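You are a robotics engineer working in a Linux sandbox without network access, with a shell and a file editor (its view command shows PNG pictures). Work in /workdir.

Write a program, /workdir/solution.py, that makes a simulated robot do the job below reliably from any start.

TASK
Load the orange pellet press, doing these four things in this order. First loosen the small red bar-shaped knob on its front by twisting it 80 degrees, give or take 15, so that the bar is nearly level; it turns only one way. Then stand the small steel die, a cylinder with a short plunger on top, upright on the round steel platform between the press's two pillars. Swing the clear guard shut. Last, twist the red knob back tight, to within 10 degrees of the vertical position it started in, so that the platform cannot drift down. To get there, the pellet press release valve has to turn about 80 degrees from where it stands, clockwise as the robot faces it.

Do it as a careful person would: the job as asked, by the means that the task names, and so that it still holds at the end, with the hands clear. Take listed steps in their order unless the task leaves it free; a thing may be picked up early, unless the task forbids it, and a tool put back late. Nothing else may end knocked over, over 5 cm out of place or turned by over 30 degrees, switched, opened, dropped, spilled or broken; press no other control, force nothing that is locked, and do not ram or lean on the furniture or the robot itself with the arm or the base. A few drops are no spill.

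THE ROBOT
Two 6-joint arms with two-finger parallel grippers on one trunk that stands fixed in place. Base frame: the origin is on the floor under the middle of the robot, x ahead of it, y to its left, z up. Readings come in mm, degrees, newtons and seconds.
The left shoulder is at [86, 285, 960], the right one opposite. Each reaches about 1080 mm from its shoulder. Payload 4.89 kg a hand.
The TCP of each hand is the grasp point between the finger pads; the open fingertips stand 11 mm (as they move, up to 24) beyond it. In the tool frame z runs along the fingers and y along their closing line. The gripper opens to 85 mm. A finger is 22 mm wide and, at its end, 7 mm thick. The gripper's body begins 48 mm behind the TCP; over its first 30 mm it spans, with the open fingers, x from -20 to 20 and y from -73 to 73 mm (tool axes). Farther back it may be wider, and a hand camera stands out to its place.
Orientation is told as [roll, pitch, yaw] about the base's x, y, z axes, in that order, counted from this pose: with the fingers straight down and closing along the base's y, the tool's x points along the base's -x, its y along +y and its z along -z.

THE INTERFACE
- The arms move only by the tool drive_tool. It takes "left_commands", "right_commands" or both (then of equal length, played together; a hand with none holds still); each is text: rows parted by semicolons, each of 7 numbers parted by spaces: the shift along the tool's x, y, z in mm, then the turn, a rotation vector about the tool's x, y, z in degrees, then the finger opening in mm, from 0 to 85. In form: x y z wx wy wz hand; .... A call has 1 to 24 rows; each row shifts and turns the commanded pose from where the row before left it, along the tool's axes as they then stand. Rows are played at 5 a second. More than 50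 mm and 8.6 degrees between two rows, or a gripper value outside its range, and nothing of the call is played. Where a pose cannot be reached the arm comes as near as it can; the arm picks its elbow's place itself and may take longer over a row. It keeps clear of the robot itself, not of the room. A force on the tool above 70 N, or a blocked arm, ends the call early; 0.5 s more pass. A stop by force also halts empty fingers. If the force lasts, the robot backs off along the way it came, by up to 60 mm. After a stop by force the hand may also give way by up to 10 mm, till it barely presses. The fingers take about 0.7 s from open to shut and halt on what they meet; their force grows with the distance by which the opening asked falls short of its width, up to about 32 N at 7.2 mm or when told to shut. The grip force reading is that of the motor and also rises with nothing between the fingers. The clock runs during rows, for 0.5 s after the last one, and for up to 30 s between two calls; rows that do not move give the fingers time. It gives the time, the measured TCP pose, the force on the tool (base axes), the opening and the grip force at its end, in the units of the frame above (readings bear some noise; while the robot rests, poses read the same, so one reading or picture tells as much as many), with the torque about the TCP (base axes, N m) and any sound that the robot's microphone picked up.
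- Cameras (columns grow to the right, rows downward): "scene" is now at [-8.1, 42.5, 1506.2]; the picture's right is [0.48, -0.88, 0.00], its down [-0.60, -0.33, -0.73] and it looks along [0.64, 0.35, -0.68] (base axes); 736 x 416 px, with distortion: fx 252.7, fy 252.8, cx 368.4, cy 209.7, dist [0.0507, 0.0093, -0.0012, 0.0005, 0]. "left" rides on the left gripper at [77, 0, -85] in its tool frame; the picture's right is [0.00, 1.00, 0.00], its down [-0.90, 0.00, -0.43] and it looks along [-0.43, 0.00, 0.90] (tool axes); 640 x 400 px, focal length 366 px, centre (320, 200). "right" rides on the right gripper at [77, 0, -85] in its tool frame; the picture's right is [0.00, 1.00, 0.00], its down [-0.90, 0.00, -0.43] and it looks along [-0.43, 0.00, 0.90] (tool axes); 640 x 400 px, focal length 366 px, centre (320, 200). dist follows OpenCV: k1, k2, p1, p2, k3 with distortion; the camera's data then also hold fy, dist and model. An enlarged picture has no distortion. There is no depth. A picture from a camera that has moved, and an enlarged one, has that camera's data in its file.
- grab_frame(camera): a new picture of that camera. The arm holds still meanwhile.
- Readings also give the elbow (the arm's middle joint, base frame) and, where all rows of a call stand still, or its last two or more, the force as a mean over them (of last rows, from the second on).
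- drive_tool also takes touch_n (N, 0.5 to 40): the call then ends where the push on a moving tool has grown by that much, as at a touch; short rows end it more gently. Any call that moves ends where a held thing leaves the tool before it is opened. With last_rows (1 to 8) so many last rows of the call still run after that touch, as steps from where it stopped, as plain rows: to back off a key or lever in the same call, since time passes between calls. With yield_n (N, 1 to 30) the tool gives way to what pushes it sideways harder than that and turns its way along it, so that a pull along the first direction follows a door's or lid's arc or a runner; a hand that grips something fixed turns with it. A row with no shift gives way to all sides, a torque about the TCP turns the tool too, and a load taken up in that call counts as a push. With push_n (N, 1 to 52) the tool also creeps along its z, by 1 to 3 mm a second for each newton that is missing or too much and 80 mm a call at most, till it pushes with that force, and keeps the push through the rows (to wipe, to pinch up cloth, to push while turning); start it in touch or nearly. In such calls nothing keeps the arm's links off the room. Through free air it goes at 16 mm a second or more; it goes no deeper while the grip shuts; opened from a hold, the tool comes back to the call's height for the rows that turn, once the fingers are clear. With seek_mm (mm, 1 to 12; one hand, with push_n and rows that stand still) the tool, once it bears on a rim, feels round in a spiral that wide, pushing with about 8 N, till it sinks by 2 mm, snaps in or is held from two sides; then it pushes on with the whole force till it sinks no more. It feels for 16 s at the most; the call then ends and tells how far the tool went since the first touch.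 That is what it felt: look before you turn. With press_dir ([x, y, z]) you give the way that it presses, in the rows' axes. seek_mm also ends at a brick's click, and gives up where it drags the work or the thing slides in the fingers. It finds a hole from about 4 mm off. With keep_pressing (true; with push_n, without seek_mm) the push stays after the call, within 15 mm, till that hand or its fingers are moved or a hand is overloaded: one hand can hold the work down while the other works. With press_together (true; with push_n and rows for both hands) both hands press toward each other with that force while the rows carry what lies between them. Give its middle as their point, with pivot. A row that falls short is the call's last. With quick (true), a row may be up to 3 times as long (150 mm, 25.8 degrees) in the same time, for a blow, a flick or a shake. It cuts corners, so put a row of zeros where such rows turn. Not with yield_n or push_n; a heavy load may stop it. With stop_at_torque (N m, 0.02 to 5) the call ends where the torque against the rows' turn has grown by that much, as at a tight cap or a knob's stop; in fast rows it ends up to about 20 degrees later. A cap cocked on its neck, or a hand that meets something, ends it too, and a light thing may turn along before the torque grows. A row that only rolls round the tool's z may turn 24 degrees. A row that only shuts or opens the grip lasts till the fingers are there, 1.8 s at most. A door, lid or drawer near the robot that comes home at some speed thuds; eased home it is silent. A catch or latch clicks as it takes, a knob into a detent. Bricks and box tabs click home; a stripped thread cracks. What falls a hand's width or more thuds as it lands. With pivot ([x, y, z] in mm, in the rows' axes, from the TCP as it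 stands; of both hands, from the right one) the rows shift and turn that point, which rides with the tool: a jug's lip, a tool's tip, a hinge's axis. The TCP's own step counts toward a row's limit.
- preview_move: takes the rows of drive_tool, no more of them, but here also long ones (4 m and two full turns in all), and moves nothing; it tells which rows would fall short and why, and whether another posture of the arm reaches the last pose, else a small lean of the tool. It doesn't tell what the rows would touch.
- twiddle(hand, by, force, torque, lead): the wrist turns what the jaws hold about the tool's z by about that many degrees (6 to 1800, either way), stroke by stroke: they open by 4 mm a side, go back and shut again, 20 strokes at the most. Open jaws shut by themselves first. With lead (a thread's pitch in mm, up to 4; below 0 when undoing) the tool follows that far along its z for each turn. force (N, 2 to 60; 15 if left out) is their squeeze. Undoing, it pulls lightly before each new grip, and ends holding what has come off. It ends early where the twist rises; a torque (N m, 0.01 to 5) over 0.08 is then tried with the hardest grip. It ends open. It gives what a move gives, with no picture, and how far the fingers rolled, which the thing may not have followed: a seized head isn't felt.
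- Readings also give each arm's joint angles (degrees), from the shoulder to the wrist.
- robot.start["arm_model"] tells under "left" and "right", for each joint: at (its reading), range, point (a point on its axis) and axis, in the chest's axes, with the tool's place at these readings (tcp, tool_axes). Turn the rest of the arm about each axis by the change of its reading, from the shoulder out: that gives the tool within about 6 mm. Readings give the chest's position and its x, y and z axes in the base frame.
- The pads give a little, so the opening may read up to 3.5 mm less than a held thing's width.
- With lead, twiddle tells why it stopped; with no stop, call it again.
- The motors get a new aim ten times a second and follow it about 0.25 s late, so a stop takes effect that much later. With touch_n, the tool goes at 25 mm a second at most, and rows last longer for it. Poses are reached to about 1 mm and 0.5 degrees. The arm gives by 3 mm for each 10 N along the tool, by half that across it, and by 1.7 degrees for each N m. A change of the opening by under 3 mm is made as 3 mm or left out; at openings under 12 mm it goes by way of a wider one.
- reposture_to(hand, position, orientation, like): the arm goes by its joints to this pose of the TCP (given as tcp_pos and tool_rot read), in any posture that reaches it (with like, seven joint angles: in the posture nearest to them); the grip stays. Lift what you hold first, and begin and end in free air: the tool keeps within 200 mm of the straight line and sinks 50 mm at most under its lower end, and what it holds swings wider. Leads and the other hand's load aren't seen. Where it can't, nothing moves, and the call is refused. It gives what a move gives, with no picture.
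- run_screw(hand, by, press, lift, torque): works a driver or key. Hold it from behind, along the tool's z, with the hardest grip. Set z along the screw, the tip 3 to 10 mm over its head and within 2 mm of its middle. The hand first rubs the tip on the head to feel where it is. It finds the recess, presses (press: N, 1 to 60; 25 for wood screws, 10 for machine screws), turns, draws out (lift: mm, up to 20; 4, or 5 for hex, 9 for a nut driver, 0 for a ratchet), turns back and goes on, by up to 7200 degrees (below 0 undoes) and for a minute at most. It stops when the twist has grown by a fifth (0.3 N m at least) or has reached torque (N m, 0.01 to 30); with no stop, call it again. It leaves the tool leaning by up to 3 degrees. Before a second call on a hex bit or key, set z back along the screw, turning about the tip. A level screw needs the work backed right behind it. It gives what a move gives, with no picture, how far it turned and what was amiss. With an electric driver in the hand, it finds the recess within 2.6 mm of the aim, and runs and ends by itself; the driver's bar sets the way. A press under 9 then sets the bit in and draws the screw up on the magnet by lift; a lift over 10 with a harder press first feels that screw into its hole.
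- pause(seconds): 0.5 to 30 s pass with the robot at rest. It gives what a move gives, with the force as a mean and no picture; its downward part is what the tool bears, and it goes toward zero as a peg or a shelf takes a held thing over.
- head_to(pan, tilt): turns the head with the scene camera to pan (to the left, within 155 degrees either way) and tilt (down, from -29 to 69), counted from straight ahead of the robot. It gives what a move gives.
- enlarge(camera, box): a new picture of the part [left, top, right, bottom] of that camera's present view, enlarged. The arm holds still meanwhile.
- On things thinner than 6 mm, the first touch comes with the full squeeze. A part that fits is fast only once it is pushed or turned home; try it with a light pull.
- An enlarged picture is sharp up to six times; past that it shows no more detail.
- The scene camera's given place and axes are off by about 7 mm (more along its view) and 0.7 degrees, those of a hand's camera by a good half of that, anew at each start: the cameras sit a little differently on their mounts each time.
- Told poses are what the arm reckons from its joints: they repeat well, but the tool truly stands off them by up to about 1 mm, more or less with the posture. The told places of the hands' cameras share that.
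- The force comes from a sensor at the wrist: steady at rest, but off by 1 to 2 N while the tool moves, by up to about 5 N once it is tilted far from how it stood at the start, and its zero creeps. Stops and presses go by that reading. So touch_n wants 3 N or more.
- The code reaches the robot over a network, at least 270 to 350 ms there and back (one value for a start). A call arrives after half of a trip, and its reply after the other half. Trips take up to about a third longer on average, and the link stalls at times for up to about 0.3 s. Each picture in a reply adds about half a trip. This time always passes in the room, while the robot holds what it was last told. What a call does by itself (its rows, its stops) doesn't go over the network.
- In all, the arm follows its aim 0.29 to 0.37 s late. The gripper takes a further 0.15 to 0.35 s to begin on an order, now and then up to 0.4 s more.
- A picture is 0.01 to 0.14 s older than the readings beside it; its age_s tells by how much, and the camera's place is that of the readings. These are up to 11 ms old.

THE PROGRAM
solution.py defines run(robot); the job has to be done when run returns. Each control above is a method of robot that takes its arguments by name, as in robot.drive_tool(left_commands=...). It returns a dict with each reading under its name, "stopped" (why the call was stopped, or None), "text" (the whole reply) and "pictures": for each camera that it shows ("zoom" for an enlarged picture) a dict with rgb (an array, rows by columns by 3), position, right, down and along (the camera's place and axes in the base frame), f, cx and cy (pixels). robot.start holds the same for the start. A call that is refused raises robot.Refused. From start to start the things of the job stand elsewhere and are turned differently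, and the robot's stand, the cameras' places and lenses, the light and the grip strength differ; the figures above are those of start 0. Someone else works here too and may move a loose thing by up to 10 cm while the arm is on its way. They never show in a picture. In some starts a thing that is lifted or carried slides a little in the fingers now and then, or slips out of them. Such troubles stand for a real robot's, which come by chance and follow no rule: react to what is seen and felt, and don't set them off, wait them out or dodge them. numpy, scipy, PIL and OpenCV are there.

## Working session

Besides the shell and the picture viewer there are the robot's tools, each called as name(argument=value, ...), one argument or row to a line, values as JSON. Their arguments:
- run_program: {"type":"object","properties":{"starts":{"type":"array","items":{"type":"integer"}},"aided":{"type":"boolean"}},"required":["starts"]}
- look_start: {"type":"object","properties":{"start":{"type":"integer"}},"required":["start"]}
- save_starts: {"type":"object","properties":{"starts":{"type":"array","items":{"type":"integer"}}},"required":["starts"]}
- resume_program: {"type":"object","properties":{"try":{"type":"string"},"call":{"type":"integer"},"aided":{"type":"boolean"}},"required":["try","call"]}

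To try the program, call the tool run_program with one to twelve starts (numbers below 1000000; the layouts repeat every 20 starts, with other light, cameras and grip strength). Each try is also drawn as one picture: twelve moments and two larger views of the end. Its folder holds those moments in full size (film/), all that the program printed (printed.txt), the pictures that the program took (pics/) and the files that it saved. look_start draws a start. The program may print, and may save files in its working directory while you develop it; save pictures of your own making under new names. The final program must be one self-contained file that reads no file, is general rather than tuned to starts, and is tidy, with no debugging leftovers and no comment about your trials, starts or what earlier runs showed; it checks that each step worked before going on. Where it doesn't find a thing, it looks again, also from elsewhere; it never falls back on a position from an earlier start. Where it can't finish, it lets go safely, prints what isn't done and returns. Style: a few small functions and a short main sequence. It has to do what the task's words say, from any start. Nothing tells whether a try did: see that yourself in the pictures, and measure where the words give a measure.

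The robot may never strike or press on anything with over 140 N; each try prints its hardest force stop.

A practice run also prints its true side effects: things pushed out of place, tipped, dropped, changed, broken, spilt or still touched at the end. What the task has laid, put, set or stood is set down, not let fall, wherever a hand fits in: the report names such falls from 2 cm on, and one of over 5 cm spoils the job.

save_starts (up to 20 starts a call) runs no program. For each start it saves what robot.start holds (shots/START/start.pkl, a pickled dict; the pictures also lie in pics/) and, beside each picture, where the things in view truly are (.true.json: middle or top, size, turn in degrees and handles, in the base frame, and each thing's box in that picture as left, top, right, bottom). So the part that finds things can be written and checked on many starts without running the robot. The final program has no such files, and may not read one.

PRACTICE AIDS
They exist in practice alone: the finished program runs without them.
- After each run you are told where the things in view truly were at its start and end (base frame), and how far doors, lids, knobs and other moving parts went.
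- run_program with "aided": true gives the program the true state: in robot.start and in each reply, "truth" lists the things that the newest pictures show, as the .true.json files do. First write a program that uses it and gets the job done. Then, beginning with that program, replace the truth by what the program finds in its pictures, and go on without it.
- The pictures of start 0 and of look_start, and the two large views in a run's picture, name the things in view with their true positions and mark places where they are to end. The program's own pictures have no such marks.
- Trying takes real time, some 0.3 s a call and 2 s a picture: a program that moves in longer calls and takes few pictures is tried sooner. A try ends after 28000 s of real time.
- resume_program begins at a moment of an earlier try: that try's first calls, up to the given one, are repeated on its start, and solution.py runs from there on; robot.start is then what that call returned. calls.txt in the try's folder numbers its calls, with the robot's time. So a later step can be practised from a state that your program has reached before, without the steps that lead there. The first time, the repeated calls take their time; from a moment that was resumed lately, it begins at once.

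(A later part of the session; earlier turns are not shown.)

```bash
cd /workdir/dev; ls; wc -l p*.py; cat p3_vision.py
```

```text
build.sh
dbg.py
dry.py
e1.py
e2.py
e3.py
fake.py
fit1.pkl
fit1.py
fitdev.py
geo.py
hooks.py
lib.py
mont.py
ov.py
p0_head.py
p1_geometry.py
p2_arm.py
p3_vision.py
p4_steps.py
prog.py
show.py
t2.py
t3.py
t4.py
t5.py
t6.py
t7.py
t_die.py
t_lie.py
t_map.py
t_plan.py
t_route.py
t_survey.py
t_val.py
t_why.py
v1
    34 p0_head.py
    39 p1_geometry.py
   328 p2_arm.py
   377 p3_vision.py
   318 p4_steps.py
  1096 prog.py
  2192 total
# ---------------------------------------------------------------- outlines
# An outline is an array (2, points, 3): points on visible edges, and the same a little farther along the edge.

def join(*outlines):
    return np.concatenate(outlines, 1)


def line(start, end, count=10):
    points = np.linspace(start, end, count + 2)[1:-1]
    return np.stack([points, points + unit(np.subtract(end, start))])


def ring(centre, radius, count, axis=Z, arc=(0, 360)):
    angles = np.radians(np.linspace(*arc, count, endpoint=False) + [[0], [2]])[..., None]
    return centre + radius * (np.cos(angles) * np.eye(3)[(axis + 1) % 3] + np.sin(angles) * np.eye(3)[(axis + 2) % 3])


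def post_outline(x, y, radius, low, high, eye, count):
    toward = np.array([eye[0] - x, eye[1] - y, 0])
    turns = spin(Z, np.degrees(np.arccos(radius / norm(toward))) * np.array([1, -1]))
    sides = apply(turns, radius * unit(toward)[None])[:, 0]
    return join(*(line([x, y, low] + side, [x, y, high] + side, count) for side in sides))


def box_outline(corners, rounding, eye, spacing):
    """The silhouette of a box with rounded edges."""
    corners, lines = np.array(corners, float), []
    inner = corners + [[rounding], [-rounding]]
    facing = np.array([eye < corners[0], eye > corners[1]])
    for axis, i, j in itertools.product((X, Y, Z), (0, 1), (0, 1)):
        p, q = (axis + 1) % 3, (axis + 2) % 3
        if facing[i, p] != facing[j, q]:
            ends = inner.copy()
            ends[:, p], ends[:, q] = inner[i, p], inner[j, q]
            out = unit(np.cross(ends[1] - ends[0], eye - ends[0]))
            out *= rounding * np.sign(out[p] * (2 * i - 1) + out[q] * (2 * j - 1))
            lines.append(line(*(ends + out), int(norm(ends[1] - ends[0]) / spacing)))
    return join(*lines)


def press_outline(eye):
    return join(box_outline(BODY, 5, eye, 16), box_outline(BEAM, 3, eye, 14), ring((-163, 60, 912), 42, 30, X),
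                *(line((-40.5, -80, z), (-40.5, 80, z)) for z in (1112, 1132)),
                *(line((-40.5, y, 1112), (-40.5, y, 1158), 6) for y in (-80, 80)),
                *(post_outline(20, y, 16, PRESS_TOP, 1070, eye, 7) for y in (-90, 90)),
                *(ring((-115, y, PRESS_TOP), 7, 6) for y in (-130, 115)),
                ring((0, 0, PLATFORM_TOP), 42, 20))


def die_outline(eye):
    """The edges of the die that it does not itself hide from the eye."""
    parts = (DIE_RADIUS, 0, DIE_HEIGHT), (PLUNGER_RADIUS, DIE_HEIGHT, PLUNGER_TOP)
    edges = join(ring((0, 0, 0), DIE_RADIUS - 0.2, 22), ring((0, 0, DIE_HEIGHT - 0.4), DIE_RADIUS - 0.3, 32),
                 ring((0, 0, PLUNGER_TOP - 0.3), PLUNGER_RADIUS - 0.2, 16),
                 *(post_outline(0, 0, *part, eye, 6) for part in parts if norm(eye[:2]) > 1.4 * DIE_RADIUS))
    x, y, z = (edges[0] + unit(eye - edges[0]) * np.arange(2, 70, 2)[:, None, None]).T
    hidden = [(np.hypot(x, y) < radius - 0.7) & (z > low + 0.7) & (z < high - 0.7) for radius, low, high in parts]
    return edges[:, ~np.any(hidden, (0, 2))]


# ---------------------------------------------------------------- pictures

class Picture:
    def __init__(self, camera, data):
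        self.camera, self.rgb, self.focal = camera, data["rgb"], data["f"]
        self.centre = np.array([data["cx"], data["cy"]]) - 0.5
        self.told = np.eye(4)
        self.told[:3] = np.column_stack([data[key] for key in ("right", "down", "along", "position")])
        self.levels = np.sqrt(self.rgb.astype(np.float32) + 4)
        self.pose, self.fields = self.told, {}

    def place(self, press, mount):
        """Put the camera into the press frame."""
        self.pose = inv(press) @ self.told @ mount
        return self

    @property
    def eye(self):
        return self.pose[:3, 3]

    def project(self, points):
        local = apply(inv(self.pose), points)
        return self.centre + self.focal * local[..., :2] / np.maximum(local[..., 2:], 1)

    def shows(self, points):
        pixels = self.project(points)
        return ((pixels > 0) & (pixels < self.rgb.shape[1::-1])).all(-1)

    def blobs(self, hues, saturation, height):
        """Patches of a colour as (area, centre), both on a level plane at the height, largest first."""
        hsv = cv2.cvtColor(cv2.GaussianBlur(self.rgb, (0, 0), 1), cv2.COLOR_RGB2HSV)
        mask = cv2.inRange(hsv, (hues[0], saturation, 35), (hues[1], 255, 255))
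        _, _, stats, centres = cv2.connectedComponentsWithStats(cv2.morphologyEx(mask, cv2.MORPH_OPEN, np.ones((3, 3))))
        found = []
        for area, pixel in zip(stats[1:, cv2.CC_STAT_AREA], centres[1:]):
            ray = self.pose[:3, :3] @ [*(pixel - self.centre) / self.focal, 1]
            depth = (height - self.eye[2]) / min(ray[2], -1e-3)
            found.append((area * (depth / self.focal) ** 2, self.eye + depth * ray))
        return sorted((blob for blob in found if norm(blob[1] - self.eye) < 1700), key=lambda blob: -blob[0])

    def gradients(self, blur):
        smooth = cv2.GaussianBlur(self.levels, (0, 0), blur)
        return cv2.Sobel(smooth, -1, 1, 0) * blur / 8, cv2.Sobel(smooth, -1, 0, 1) * blur / 8

    def edge_field(self, blur):
        """For each pixel, the edge's direction as a doubled angle's cosine and sine, fading where there is none."""
        if blur not in self.fields:
            gx, gy = self.gradients(blur)
            power = (gx * gx + gy * gy).sum(-1) + 0.3 ** 2
            self.fields[blur] = np.dstack([(gy * gy - gx * gx).sum(-1) / power, -2 * (gx * gy).sum(-1) / power])
        return self.fields[blur]

    def match(self, outline, poses, blur):
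        """For each pose, how well the outline lies along edges of the picture, from about 0 to 1; blur is in mm."""
        distance = np.median(norm(apply(poses, outline[0, :1])[:, 0] - self.eye, axis=-1))
        field = self.edge_field(max(0.8, round(float(blur * self.focal / distance), 1)))
        scores = []
        for batch in np.array_split(poses, len(poses) // 2000 + 1):
            points, onward = (self.project(apply(batch, part)).astype(np.float32) for part in outline)
            dx, dy = np.moveaxis(onward - points, -1, 0)
            edge = cv2.remap(field, points, None, cv2.INTER_LINEAR)
            scores.append(((edge[..., 0] * (dx * dx - dy * dy) + edge[..., 1] * 2 * dx * dy)
                           / (dx * dx + dy * dy + 1e-9)).mean(-1))
        return np.concatenate(scores)

    def nearest_edges(self, pixels, reach):
        """For a projected outline: the strongest edge within reach across it, the way across, and a weight."""
        along = unit(pixels[1] - pixels[0] + 1e-9)
        across, offsets = along[:, ::-1] * [1, -1], np.linspace(-reach, reach, 49)
        places = (pixels[0][:, None] + offsets[:, None] * across[:, None]).astype(np.float32)
        slope = np.stack([cv2.remap(g, places, None, cv2.INTER_CUBIC) for g in self.gradients(1.0)], -1)
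        strength = (norm(np.einsum("nkcd,nd->nkc", slope, across), axis=-1)
                    - norm(np.einsum("nkcd,nd->nkc", slope, along), axis=-1))
        best = np.argmax(strength * np.exp(-(offsets / reach) ** 2 / 4), 1)
        each = np.arange(len(best))
        return places[each, best], across, np.clip(2 * strength[each, best], 0, 1) * (best % 48 > 0)


def refine(pictures, project, spread, reaches):
    """The small corrections, expected within spread, that put project(picture, corrections) onto the edges."""
    spread = np.array(spread, float)
    fit = np.zeros(len(spread))
    for reach in reaches:
        rows, misses = [np.diag(1 / spread)], [fit / spread]
        for picture in pictures:
            edges, across, weight = picture.nearest_edges(project(picture, fit), reach)
            miss, *nudged = (((project(picture, fit + nudge)[0] - edges) * across).sum(1)
                             for nudge in [0, *np.eye(len(fit)) * 0.01])
            weight = np.sqrt(weight / (1 + (3 * miss / reach) ** 2))
            rows.append(((nudged - miss) / 0.01 * weight).T)
            misses.append(miss * weight)
        fit -= np.linalg.lstsq(np.vstack(rows), np.concatenate(misses), rcond=None)[0]
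    return fit


def take(cell, camera, part=None):
    """A new picture, placed in the press frame as well as that is known."""
    reply = cell.call("enlarge", camera=camera, box=part) if part else cell.call("grab_frame", camera=camera)
    picture = Picture(camera, reply["pictures"]["zoom" if part else camera])
    return picture.place(cell.press[camera], cell.mount.get(camera, np.eye(4)))


def head_view(cell, point, width):
    """Turn the head to a point of the base frame and enlarge a stretch this wide there."""
    ahead, left, up = point - np.array([-20, 0, 1520])
    cell.call("head_to", pan=float(np.degrees(np.arctan2(left, ahead))),
              tilt=float(np.clip(np.degrees(np.arctan2(-up, np.hypot(ahead, left))), -25, 65)))
    lens = cell.robot.start["pictures"]["scene"]
    rows, columns = lens["rgb"].shape[:2]
    share = min(0.9, width * lens["f"] / norm([ahead, left, up]) / columns)
    return take(cell, "scene", [int(size * (1 + k * share) / 2) for k in (-1, 1) for size in (columns, rows)])


def hand_view(cell, hands, target, distances, headings, dips, roll=0):
    """Bring a hand's camera to the best of these viewpoints round the target and take a picture."""
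    distance, heading, dip, turn = grid(distances, headings, dips, sorted({roll, -roll}))
    cameras = shift(*target) @ aim(heading, dip) @ spin(Z, turn) @ shift(z=-distance) @ spin(Y, -4)
    bias = np.abs(heading - np.mean(headings)) / 200 + np.abs(dip - np.mean(dips)) / 200
    plan = choose(cell, (cameras @ inv(HAND_CAMERA))[:, None], 85, bias, hands)
    rest(cell, but=plan.hand)
    travel(cell, plan.hand, plan.joints[0])
    if cell.opening[plan.hand] < 70:
        cell.grip(plan.hand, 85)
    return take(cell, plan.hand)


# ---------------------------------------------------------------- finding things

SURE = 0.45                             # an outline that matches this well is the thing itself


def fit_press(cell, pictures, guess, span, yaws):
    """Fit the press near a guess, and the camera's seat on its mount; returns whether the pictures bear it out."""
    camera, first, found = pictures[0].camera, pictures[0], []
    steps = np.arange(-span, span + 1, 4)
    for yaw in yaws:
        first.place(guess @ spin(Z, yaw), np.eye(4))
        poses = shift(*grid(steps, steps))
        scores = first.match(press_outline(first.eye)[:, ::2], poses, 3)
        found.append((scores.max(), guess @ spin(Z, yaw) @ poses[scores.argmax()]))
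    guess = max(found, key=lambda entry: entry[0])[1]
    outlines = {picture: press_outline(picture.place(guess, np.eye(4)).eye) for picture in pictures}

    def poses_of(fit):
        return guess @ rigid([*fit[:2], 0], [0, 0, fit[2]]), rigid(fit[3:6], fit[6:])

    def project(picture, fit):
        return picture.place(*poses_of(fit)).project(outlines[picture])

    seat = np.array([6, 6, 11, 0.7, 0.7, 0.7]) * (1 if camera == "scene" else 0.6)
    press, mount = poses_of(refine(pictures, project, [20, 20, 2, *seat], (14, 12, 10, 8, 6, 5, 4, 3, 3)))
    score = min(picture.place(press, mount).match(outlines[picture], np.eye(4)[None], 1)[0] for picture in pictures)
    if score < 0.35:
        return False
    cell.press[camera], cell.mount[camera] = press, mount
    for hand in set(SIDE) - set(cell.surveyed):
        cell.press[hand] = press
    return True


def spot_press(cell):
    """Try the orange patches that the head now sees; returns whether one is the press."""
    for area, point in take(cell, "scene").blobs((10, 16), 160, 960)[:3]:
        guess = shift(*point[:2]) @ spin(Z, np.degrees(np.arctan2(point[1], point[0]))) @ shift(80, 50)
        if area > 8000 and fit_press(cell, [head_view(cell, point + [0, 0, 30], 1000)], guess, 100, range(-66, 67, 3)):
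            return True
    return False


def find_press(cell):
    """Find the press with the head; if need be, take the arms out of the view and look round."""
    if not spot_press(cell):
        for hand in SIDE:
            cell.move(hand, [shift(z=120) @ cell.tool(hand)])
        rest(cell)
        for pan in (50, 0, -50, 100, -100):
            cell.call("head_to", pan=pan, tilt=35)
            if spot_press(cell):
                break
        else:
            raise Trouble("the press was not found")
    cell.things.update(FIXTURES)
    note_guard(cell, GUARD_OPEN)


def survey(cell, hand):
    """Before a hand's first work, fix the press and its camera's seat from a high, a low and a rolled picture."""
    if hand in cell.surveyed:
        return
    for distances in ((400, 460), (480, 540), (380, 420)):
        with suppress(Trouble):
            pictures = [hand_view(cell, [hand], (-80, -30, 1010), distances, np.arange(-60, 61, 10), dips, roll)
                        for dips, roll in (((48, 54, 60), 0), ((18, 24, 30), 0), ((24, 32, 40), 75))]
            if fit_press(cell, pictures[::-1], cell.press[hand], 48, np.arange(-4, 5, 2)):
                return
    raise Trouble(f"the {hand} camera does not make out the press")


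def go_to(cell, hand, flip, pose, opening):
    """Bring a hand to the pose where a piece of work begins, with the other arm out of the way."""
    survey(cell, hand)
    rest(cell, but=hand)
    if opening < cell.opening[hand]:
        cell.grip(hand, opening)
    travel(cell, hand, solve_joints(hand, flip, cell.press[hand] @ pose))
    if opening > cell.opening[hand]:
        cell.grip(hand, opening)


def note_guard(cell, angle):
    cell.things["guard"] = box((-28, -230, 975), (5, 0, 1105), guard_pose(angle))


def note_die(cell, die):
    cell.things["die"] = post(*die[:3], die[2] + PLUNGER_TOP, PLUNGER_TOP - 20 if die[4] else DIE_RADIUS + 2)


def note_jar(cell, picture):
    """Keep the arms off the green-lidded jar, if the picture shows it on the bench."""
    for area, point in picture.blobs((45, 90), 90, BENCH_TOP + 108):
        if area > 1500 and BENCH[0][0] < point[0] < 300 and -1000 < point[1] < BENCH[1][1]:
            cell.things["jar"] = post(*point[:2], BENCH_TOP, BENCH_TOP + 120, 45)
            return


def read_angle(picture, pose_of, angles, corners, rounding, spacing, least):
    """The angle at which a box that turns on a hinge best fits the picture, or None if it is not seen."""
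    steps, scores = np.arange(-3, 3.1, 0.75), []
    nudges = shift(*picture.pose[:3, :2] @ grid(steps, steps))
    for angle in angles:
        outline = box_outline(corners, rounding, (inv(pose_of(angle)) @ picture.pose)[:3, 3], spacing)
        scores.append(picture.match(outline, nudges @ pose_of(angle), 0.5).max())
    return angles[np.argmax(scores)] if max(scores) > least else None


def ground(x, y):
    """The height of what a die would stand on; NaN where none can stand."""
    def over(block, margin):
        return (np.abs(x - (block[0][0] + block[1][0]) / 2) < (block[1][0] - block[0][0]) / 2 + margin) & (
            np.abs(y - (block[0][1] + block[1][1]) / 2) < (block[1][1] - block[0][1]) / 2 + margin)

    return np.select([np.hypot(x, y) < 45, over(BODY, 3), over(BODY, 15) | over(MILL, 5), over(BENCH, 0)],
                     [PLATFORM_TOP, PRESS_TOP, np.nan, BENCH_TOP], np.nan)


def facing(picture, states):
    """Poses of the die, spun about its axis so that the eye lies toward -x, and the eye in each of them."""
    poses = die_pose(states)
    x, y, z = np.einsum("...ij,...i->j...", poses[..., :3, :3], picture.eye - poses[..., :3, 3])
    return poses @ spin(Z, np.degrees(np.arctan2(-y, -x))), np.stack([-np.hypot(x, y), 0 * y, z], -1)


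def fit_die(picture, states, blur):
    """The die's state, near one of these, that fits best, with a score that grows with the edges it accounts for."""
    states = states[picture.shows(states[:, :3] + [0, 0, DIE_HEIGHT])]
    if not len(states):
        return 0, None
    poses, eyes = facing(picture, states)
    views = np.round(np.arctan2(eyes[:, 2] - 22, -eyes[:, 0]) * 6) + 100 * np.round(np.log2(norm(eyes, axis=1)))
    scores = np.zeros(len(states))
    for view in set(views):
        alike = views == view
        scores[alike] = picture.match(die_outline(eyes[alike].mean(0)), poses[alike], blur)
    state, outline = states[scores.argmax()], die_outline(eyes[scores.argmax()])
    reach = max(2, 2.3 * blur * picture.focal / norm(state[:3] - picture.eye))

    def project(_, fit):
        return picture.project(apply(facing(picture, state + [*fit, 0])[0], outline))

    state = state + [*refine([picture], project, (4, 4, 4, 8), reach * np.array([1, 1, 0.7, 0.5, 0.4])), 0]
    pose, eye = facing(picture, state)
    outline = die_outline(eye)
    return picture.match(outline, pose[None], 1.0)[0] * np.sqrt(outline.shape[1] / 70), state


def sight_die(picture, around=(0, -300), span=600):
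    """The state of the die where it stands or lies on the bench or the press, or None."""
    def states(spacing, heading, tilt):
        x, y = grid(*(middle + np.arange(-span, span + 1, spacing) for middle in around[:2]))
        found = np.column_stack(np.broadcast_arrays(x, y, ground(x, y), heading, tilt))
        return found[np.isfinite(found[:, 2])]

    score, state = fit_die(picture, states(2.5, 0, 0), 1.3)
    if score < SURE:
        score, state = max((fit_die(picture, states(4.5, heading, 90), 2.0) for heading in range(-180, 180, 12)),
                           key=itemgetter(0))
    if score < SURE:
        return None
    level = min((BENCH_TOP, PRESS_TOP, PLATFORM_TOP), key=lambda height: abs(height - state[2]))
    along = picture.pose[:3, 2]
    return np.array([*state[:2] + along[:2] * (level - state[2]) / min(along[2], -0.5), level, *state[3:]])


def find_die(cell):
    """Find the die from the head, else with the hands' cameras from several sides."""
    rest(cell)
    for target in ((-50, -340, 880), (-100, -40, 930), (-100, -650, 880)):
        picture = head_view(cell, apply(cell.press["scene"], np.array([target]))[0], 800)
        note_jar(cell, picture)
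        die = sight_die(picture)
        if die is not None:
            return die
    for target in ((-100, -400, 880), (100, -370, 880), (-200, -100, 880), (-60, 0, 1020), (-150, 180, 880)):
        with suppress(Trouble):
            dips = (15, 25, 35) if target[2] > PRESS_TOP else (45, 55, 65)
            die = sight_die(hand_view(cell, tuple(SIDE), target, (350, 420, 500), np.arange(-60, 61, 15), dips))
            if die is not None:
                return die
    raise Trouble("the die was not found")




def look_round(cell):
    find_press(cell)
    note_die(cell, find_die(cell))
    survey(cell, "left" if cell.press["scene"][1, 3] > 0 else "right")
```

```bash
cd /workdir/dev; cat p0_head.py p1_geometry.py p2_arm.py
```

```text
"""Load the pellet press: loosen the valve, stand the die on the platform, shut the guard, tighten the valve.

Lengths are in mm and angles in degrees. Poses are 4x4 matrices in the press frame: its origin is on
the floor under the platform, x leads into the press, y to its left and z up. The press is found in
the pictures; the sizes below describe it, the fixed furniture round it, the die and the robot.
"""
import itertools
from collections import namedtuple
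from contextlib import suppress
from operator import itemgetter

import cv2
import numpy as np
from numpy.linalg import inv, norm
from scipy.spatial.transform import Rotation

X, Y, Z = 0, 1, 2
SIDE, OTHER = {"left": 1, "right": -1}, {"left": "right", "right": "left"}

BENCH_TOP, PRESS_TOP, PLATFORM_TOP = 850, 970, 998
BODY = (-130, -200, BENCH_TOP), (130, 130, PRESS_TOP)
BEAM = (-40, -120, 1110), (70, 120, 1160)
BENCH = (-320, -2500, 0), (400, 300, BENCH_TOP)
MILL = (-81, -1050, BENCH_TOP), (81, -539, 958)
VALVE_AT, VALVE_BAR = (-156, -60, 910), ((-8, -6, -22), (8, 6, 22))
HINGE_AT, GUARD_PANE = (-72, 113, 0), ((-3, -226, 975), (3, 0, 1105))
VALVE_LOOSE, VALVE_TIGHT, GUARD_OPEN = 80, 0, 110
DIE_RADIUS, DIE_HEIGHT, PLUNGER_RADIUS, PLUNGER_TOP = 28, 45, 12.5, 70


class Trouble(Exception):
    """A step did not go as planned."""


# ---------------------------------------------------------------- poses

def shift(x=0.0, y=0.0, z=0.0):
    """Translations as 4x4 matrices; the arguments may be arrays."""
    step = np.stack(np.broadcast_arrays(x, y, z), -1)
    pose = np.tile(np.eye(4), step.shape[:-1] + (1, 1))
    pose[..., :3, 3] = step
    return pose


def spin(axis, degrees):
    """Turns about the axis X, Y or Z as 4x4 matrices; the angle may be an array."""
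    angle = np.radians(degrees)
    pose = np.tile(np.eye(4), np.shape(angle) + (1, 1))
    i, j = (axis + 1) % 3, (axis + 2) % 3
    pose[..., i, i] = pose[..., j, j] = np.cos(angle)
    pose[..., j, i], pose[..., i, j] = np.sin(angle), -np.sin(angle)
    return pose


def rigid(position, rotation_vector):
    pose = shift(*position)
    pose[:3, :3] = Rotation.from_rotvec(rotation_vector, degrees=True).as_matrix()
    return pose


def apply(pose, points):
    return points @ np.swapaxes(pose[..., :3, :3], -1, -2) + pose[..., None, :3, 3]


def unit(vectors):
    return vectors / np.linalg.norm(vectors, axis=-1, keepdims=True)


def grid(*ranges):
    """One flat array for each range, together holding every combination."""
    return [values.ravel() for values in np.meshgrid(*ranges, indexing="ij")]


# ---------------------------------------------------------------- the arms

FINGERS_DOWN = spin(Y, 180)
FINGERS_AHEAD = spin(Y, -90) @ spin(X, 180)
HAND_CAMERA = shift(77, 0, -85) @ spin(Y, -25.5)
JOINT_LOW = np.array([-167, -92, 4, -63, -167, -173])
JOINT_HIGH = np.array([167, 109, 161, 270, 167, 173])
JOINT_STEP = np.array([2.5, 2.5, 3.5, 6.0, 6.0, 7.0])
REST = np.array([-10.0, -25.0, 95.0, -30.0, -90.0, 0.0])


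def aim(heading, dip):
    """The tool's axes with the fingers along a heading, dipped below level, and the camera on top."""
    return spin(Z, heading) @ spin(Y, dip) @ FINGERS_AHEAD


def link_poses(hand, joints):
    """Base-frame poses of the shoulder, upper arm, forearm, wrist and tool."""
    side, q = SIDE[hand], np.moveaxis(joints, -1, 0)
    shoulder = shift(60, 420 * side, 960) @ spin(Z, -side * q[0])
    upper = shoulder @ spin(Y, q[1])
    fore = upper @ shift(z=425) @ spin(Y, q[2])
    wrist = fore @ shift(0, -134 * side, 392) @ spin(Y, -q[3])
    tool = wrist @ shift(x=100) @ spin(X, side * (q[4] - 90)) @ spin(Z, side * q[5]) @ shift(z=-242) @ FINGERS_DOWN
    return shoulder, upper, fore, wrist, tool


def solve_joints(hand, flip, pose):
    """Joint angles for base-frame tool poses, with the wrist flipped to +1 or -1; NaN where out of reach."""
    side, along = SIDE[hand], pose[..., :3, 2]
    centre = pose[..., :3, 3] - 242 * along - [60, 420 * side, 960]
    with np.errstate(invalid="ignore", divide="ignore"):
        heading = np.arctan2(centre[..., 1], centre[..., 0]) + side * np.arcsin(134 / norm(centre[..., :2], axis=-1))
        to_plane = spin(Z, -np.degrees(heading))[..., :3, :3]
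        centre, along, tool_x = (np.einsum("...ij,...j", to_plane, v) for v in (centre, along, pose[..., :3, 0]))
        pitch = np.arctan2(-flip * along[..., 0], -flip * along[..., 2])
        link = np.stack([np.cos(pitch), 0 * pitch, -np.sin(pitch)], -1)
        out, _, up = np.moveaxis(centre - 100 * link, -1, 0)
        elbow = np.arccos((out ** 2 + up ** 2 - 425 ** 2 - 392 ** 2) / (2 * 425 * 392))
        lift = np.arctan2(out, up) - np.arctan2(392 * np.sin(elbow), 425 + 392 * np.cos(elbow))
        bend = flip * np.arccos(np.clip(-side * along[..., 1], -1, 1))
        roll = np.arctan2(side * (tool_x * np.cross(along, link)).sum(-1), -(tool_x * link).sum(-1))
        joints = np.degrees(np.stack([-side * heading, lift, elbow, lift + elbow - pitch, bend, roll], -1))
        joints[..., 3] = (joints[..., 3] + 76) % 360 - 76
    return joints


def fingertip(opening):
    """How far the fingertips stand beyond the TCP."""
    return np.sqrt(57.15 ** 2 - (opening / 2 - 4.8) ** 2) - 32.5


def arm_balls(hand, joints, opening):
    """Balls (x, y, z, radius) in the base frame that cover the shoulder and upper arm, the forearm, and the rest."""
    inward, half, tip = -SIDE[hand], opening / 2, fingertip(opening)
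    finger = [(7, half + 3.5, tip - 4, 4), (6, half + 6, tip - 25, 7), (6, half + 22, tip - 46, 9),
              (6, 54 + opening / 9, -63 - opening / 5.5, 9)]
    links = (
        [(0, 0, -110, 75), (0, 0, 10, 70), (0, 70 * inward, 0, 70)],
        [(0, 140 * inward, z, 72 if z in (0, 425) else 58) for z in np.linspace(0, 425, 7)],
        [(0, 0, 0, 68), (0, 70 * inward, 0, 68), (0, 0, 60, 55), (0, -20 * inward, 392, 47), (0, 70 * inward, 392, 45)]
        + [(0, 7 * inward, z, 42) for z in np.linspace(80, 392, 13)],
        [(x, 0, 0, 47) for x in (-22, 40)],
        [(0, 0, z, 44) for z in (-264, -225)] + [(0, 0, z, 39) for z in (-185, -150, -115)]
        + [(0, 0, -70, 25), (80, 0, -92, 20)] + [(-50, y, z, 6) for y in (-10, 10) for z in (-80, -108)]
        + [(i * x, j * y, z, r) for x, y, z, r in finger for i in (1, -1) for j in (1, -1)])
    balls = []
    for pose, link in zip(link_poses(hand, joints), map(np.array, links)):
        centres = apply(pose, link[:, :3])
        balls.append(np.concatenate([centres, np.broadcast_to(link[:, 3:], centres.shape[:-1] + (1,))], -1))
    return np.concatenate(balls[:2], -2), balls[2], np.concatenate(balls[3:], -2)


def gaps_to_balls(balls, others):
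    a, b = balls[..., :3], others[..., :3]
    squared = (a * a).sum(-1)[..., :, None] + (b * b).sum(-1)[..., None, :] - 2 * a @ np.swapaxes(b, -1, -2)
    return (np.sqrt(np.abs(squared)) - others[..., None, :, 3]).min(-1) - balls[..., 3]


Solid = namedtuple("Solid", "pose half rounded")


def box(low, high, pose=np.eye(4)):
    return Solid(pose @ shift(*np.add(low, high) / 2), np.subtract(high, low) / 2, False)


def post(x, y, low, high, radius):
    return Solid(shift(x, y, (low + high) / 2), np.array([radius, (high - low) / 2]), True)


def gaps_to_solids(balls, solids):
    centres, nearest = balls[..., :3].reshape(-1, 3).T.astype(np.float32), np.inf
    for pose, half, rounded in solids:
        into = inv(pose).astype(np.float32)
        local = np.abs(into[:3, :3] @ centres + into[:3, 3:])
        outside = (np.stack([norm(local[:2], axis=0), local[2]]) if rounded else local) - np.float32(half)[:, None]
        nearest = np.minimum(nearest, norm(np.maximum(outside, 0), axis=0) + np.minimum(outside.max(0), 0))
    return nearest.reshape(balls.shape[:-1]) - balls[..., 3]


# ---------------------------------------------------------------- the robot and what it knows

TRUNK = [box((-130, -600, 740), (165, 600, 797)), box((-120, -30, 797), (-20, 30, 1450)),
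         box((-130, -110, 1430), (50, 110, 1620))]
FIXTURES = {
    "bench": box(*BENCH), "body": box(*BODY), "beam": box(BEAM[0], (70, 120, 1176)),
    "left pillar": post(20, 90, PRESS_TOP, 1110, 16), "right pillar": post(20, -90, PRESS_TOP, 1110, 16),
    "platform": post(0, 0, PRESS_TOP, PLATFORM_TOP, 42), "anvil": post(0, 0, 1075, 1110, 22),
    "gauge": box((-165, 14, 866), (-130, 106, 958)), "valve": box((-166, -84, 886), (-130, -36, 934)),
    "lever": box((-17, -17, -20), (17, 17, 385), shift(90, -170, 1015) @ spin(Y, -47)),
    "mill": box(*MILL), "motor": box((-120, -1050, 850), (130, -800, 1010)),
    "wall": box((380, -2500, 0), (500, 1200, 2500)), "shelf": box((180, -700, 1500), (400, 300, 2000)),
    "cabinet": box((-700, 700, 0), (400, 1200, 2000))}


def valve_pose(angle):
    return shift(*VALVE_AT) @ spin(X, angle)


def guard_pose(angle):
    return shift(*HINGE_AT) @ spin(Z, -angle)


def die_pose(states):
    """The frame of the die's foot. A state is the place under its middle, where it leans to, and how far."""
    x, y, z, heading, tilt = np.moveaxis(states, -1, 0)
    middle = DIE_HEIGHT / 2 * np.cos(np.radians(tilt)) + DIE_RADIUS * np.sin(np.radians(tilt))
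    return shift(x, y, z + middle) @ spin(Z, heading) @ spin(Y, tilt) @ shift(z=-DIE_HEIGHT / 2)


class Cell:
    """The robot, its latest readings, and what it has found out about the bench."""

    def __init__(self, robot):
        self.robot, self.now = robot, dict(robot.start)
        self.opening = dict.fromkeys(SIDE, 85.0)
        self.press = dict.fromkeys(("scene", *SIDE), np.eye(4))     # the press in the base frame, as each camera has it
        self.mount = {}                 # how each checked camera truly sits, counted from its told pose
        self.things = {}                # the solids that the arms keep off, by name
        self.refused = {hand: [] for hand in SIDE}                  # postures that the robot would not take
        self.valve = VALVE_TIGHT
        self.rng = np.random.default_rng(0)

    @property
    def surveyed(self):
        return [hand for hand in SIDE if hand in self.mount]

    def call(self, control, **arguments):
        try:
            reply = getattr(self.robot, control)(**arguments)
        except self.robot.Refused as refusal:
            raise Trouble(f"{control} was refused: {refusal}") from refusal
        self.now.update(reply)
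        return reply

    def joints(self, hand):
        return np.delete(self.now[f"{hand}_joint angles"], 2)

    def tool(self, hand):
        turned = Rotation.from_euler("xyz", self.now[f"{hand}_tool_rot"], degrees=True).as_rotvec(degrees=True)
        return inv(self.press[hand]) @ rigid(self.now[f"{hand}_tcp_pos"], turned) @ FINGERS_DOWN

    def drive(self, hand, poses, step=45.0, turn=8.0, still=0, **options):
        """Move the tool straight through the poses; returns why it was stopped, or None."""
        rows, here = [], self.tool(hand)
        for there in poses:
            change = inv(here) @ there
            twist = Rotation.from_matrix(change[:3, :3]).as_rotvec(degrees=True)
            count = int(max(norm(change[:3, 3]) / step, norm(twist) / turn)) + 1
            for done in range(count):
                rows.append([*Rotation.from_rotvec(-twist * done / count, degrees=True).apply(change[:3, 3] / count),
                             *twist / count])
            here = there
        rows = [" ".join(f"{v:.3f}" for v in (*row, self.opening[hand])) for row in rows + [[0] * 6] * still]
        for first in range(0, len(rows), 24):
            reply = self.call("drive_tool", **{f"{hand}_commands": ";".join(rows[first:first + 24])}, **options)
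            if "out of reach" in reply["text"]:
                raise Trouble(f"the {hand} hand fell short")
            if reply["stopped"]:
                return reply["stopped"]
        return None

    def move(self, hand, poses, **options):
        """Like drive, for moves that must not be stopped."""
        stopped = self.drive(hand, poses, **options)
        if stopped:
            raise Trouble(f"the {hand} hand was stopped: {stopped}")

    def reposture(self, hand, joints, splits=2):
        """Go by the joints, never stopping with the wrist straight; a hop that is refused is made in halves."""
        joints = np.array([*joints[:4], np.copysign(max(abs(joints[4]), 6), joints[4]), joints[5]])
        pose = link_poses(hand, joints)[-1] @ FINGERS_DOWN
        angles = Rotation.from_matrix(pose[:3, :3]).as_euler("xyz", degrees=True)
        try:
            stopped = self.call("reposture_to", hand=hand, position=pose[:3, 3].tolist(), orientation=angles.tolist(),
                                like=np.insert(joints, 2, 0).tolist())["stopped"]
        except Trouble:
            if not splits:
                raise
            self.reposture(hand, (self.joints(hand) + joints) / 2, splits - 1)
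            stopped = self.reposture(hand, joints, splits - 1)
        if stopped or np.abs(self.joints(hand) - joints).max() > 12:
            self.refused[hand].append(joints)
            raise Trouble(f"the {hand} arm did not get where it should: {stopped or 'it took another posture'}")

    def grip(self, hand, opening):
        """Set the fingers; returns their width."""
        self.opening[hand] = opening
        self.drive(hand, [], still=3)
        return self.now[f"{hand}_grip_width"]

    def risk(self, hand, joints, opening, skip=(), load=None, other_arm=REST):
        """How near the postures come to any obstacle or limit: about 0 in the clear, over BLOCKED in touch.

        Things named in skip don't count; load is a ball, in the tool's frame, that the hand carries.
        """
        valid = ((joints > JOINT_LOW) & (joints < JOINT_HIGH)).all(-1)
        for refused in self.refused[hand]:
            valid &= np.abs(joints - refused).max(-1) > 12
        risk, joints = np.full(valid.shape, 10 * BLOCKED), joints[valid]
        if not len(joints):
            return risk
        upper, fore, lower = arm_balls(hand, joints, opening)
        if load is not None:
            centre = apply(link_poses(hand, joints)[-1], load[None, :3])
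            lower = np.concatenate([lower, np.insert(centre, 3, load[3], -1)], -2)
        moving = np.concatenate([upper[:, 5:], fore, lower], -2)
        solids = [solid for name, solid in self.things.items() if name not in skip]
        gaps = np.concatenate([
            gaps_to_solids(moving, TRUNK + [(self.press[hand] @ pose, *shape) for pose, *shape in solids]),
            gaps_to_balls(moving, np.concatenate(arm_balls(OTHER[hand], other_arm, 85))) - 20,
            gaps_to_balls(lower, upper) - 10,
            gaps_to_balls(lower[:, 7:], fore) - 10], -1)
        least = gaps.min(-1)
        strained = np.exp(-joints[:, 2] / 10) + np.exp(np.minimum(-joints[:, 1] - 52, 20) / 7)
        risk[valid] = (np.exp(-np.maximum(gaps, 0) / 10).sum(-1) + strained
                       + np.where(least < 1, BLOCKED - least + 1, 0))
        return risk


# ---------------------------------------------------------------- planning

BLOCKED = 100.0
Plan = namedtuple("Plan", "cost hand flip path joints")


def path_costs(cell, hand, flip, paths, opening, skip=()):
    """The joints along each of the paths (options x poses) and its cost, which is BLOCKED or more if it won't do."""
    joints = solve_joints(hand, flip, cell.press[hand] @ paths)
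    smooth = (np.abs(np.diff(joints, axis=1)) < 45).all((1, 2)) & np.isfinite(joints).all((1, 2))
    cost = np.full(len(paths), 10 * BLOCKED)
    q = joints[smooth]
    near_singular = np.exp(-(90 - np.abs(np.abs(q[..., 4]) - 90)) / 8) * 8
    far = np.abs(q[:, 0] - cell.joints(hand)).max(-1) / 500
    cost[smooth] = (cell.risk(hand, q, opening, skip) + near_singular).max(1) + far
    return joints, cost


def choose(cell, paths, opening, bias=0.0, hands=tuple(SIDE), skip=()):
    """The hand, wrist flip and path with the most room."""
    plans = []
    for hand, flip in itertools.product(hands, (-1, 1)):
        joints, cost = path_costs(cell, hand, flip, paths, opening, skip)
        index = np.argmin(cost + bias)
        plans.append(Plan((cost + bias)[index], hand, flip, paths[index], joints[index]))
    best = min(plans, key=lambda plan: plan.cost)
    if best.cost >= BLOCKED:
        raise Trouble("no hand has room to get there")
    return best


def trace(corners, step):
    """States along a line of corners, at most a step apart."""
    return np.concatenate([corners[:1]] + [np.linspace(a, b, int(norm((b - a) / step)) + 2)[1:]
                                           for a, b in zip(corners, corners[1:])])


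def route(rng, straight, step, risk_of):
    """Shift the inner corners of a line until it is clear; where that gets stuck, begin anew from a wider detour."""
    def rate(corners):
        risks = risk_of(trace(corners, step))
        return risks.sum() + 0.03 * len(risks), risks.max(), corners

    def bend(corners, spread):
        chosen = rng.random((len(corners) - 2, 1)) < 0.7
        shifts = chosen * spread * step * rng.normal(size=(rng.choice([1, len(chosen)]), len(step)))
        return corners + np.pad(shifts, ((1, 1), (0, 0)))

    enough = min(BLOCKED, risk_of(straight[[0, -1]]).max() + 0.2)
    limit = max(BLOCKED, risk_of(straight[:1])[0] + 0.2)
    for detour in (0, 6, 12, 12, 18, 18):
        best = min((rate(bend(straight, detour)) for _ in range(1 + 8 * detour)), key=itemgetter(0))
        for _ in range(300):
            if best[1] < enough:
                break
            best = min(best, rate(bend(best[2], rng.choice([1, 3, 8]))), key=itemgetter(0))
        if best[1] < limit:
            return best[2]
    raise Trouble("no clear way was found")


def travel(cell, hand, goal):
    """Bring the empty hand to the joint angles, round whatever is in the way."""
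    start = cell.joints(hand)
    if np.abs(start - goal).max() < 1.5:
        return
    corners = route(cell.rng, np.linspace(start, goal, 4), JOINT_STEP,
                    lambda joints: cell.risk(hand, joints, cell.opening[hand], other_arm=cell.joints(OTHER[hand])))
    for joints in trace(corners, 12 * JOINT_STEP)[1:]:
        cell.reposture(hand, joints)


def withdraw(cell, hand, distance):
    """Draw the hand away from its work: straight back if there is room, else more upward or outward."""
    here = cell.tool(hand)
    upward, outward = grid((0, 0.5, 1.5, 5), (0, 1))
    ways = unit(np.column_stack([-outward, 0 * upward, upward]) - here[:3, 2])
    paths = shift(*ways.T[..., None] * np.linspace(0.2, 1, 5) * distance) @ here
    joints = solve_joints(hand, np.sign(cell.joints(hand)[4]), cell.press[hand] @ paths)
    cost = cell.risk(hand, joints, cell.opening[hand]).sum(1) + 3 * (upward + outward)
    cell.move(hand, paths[cost.argmin(), -1:], step=20)


def rest(cell, but=None):
    for hand in sorted(set(SIDE) - {but}, reverse=True):
        travel(cell, hand, REST)
```

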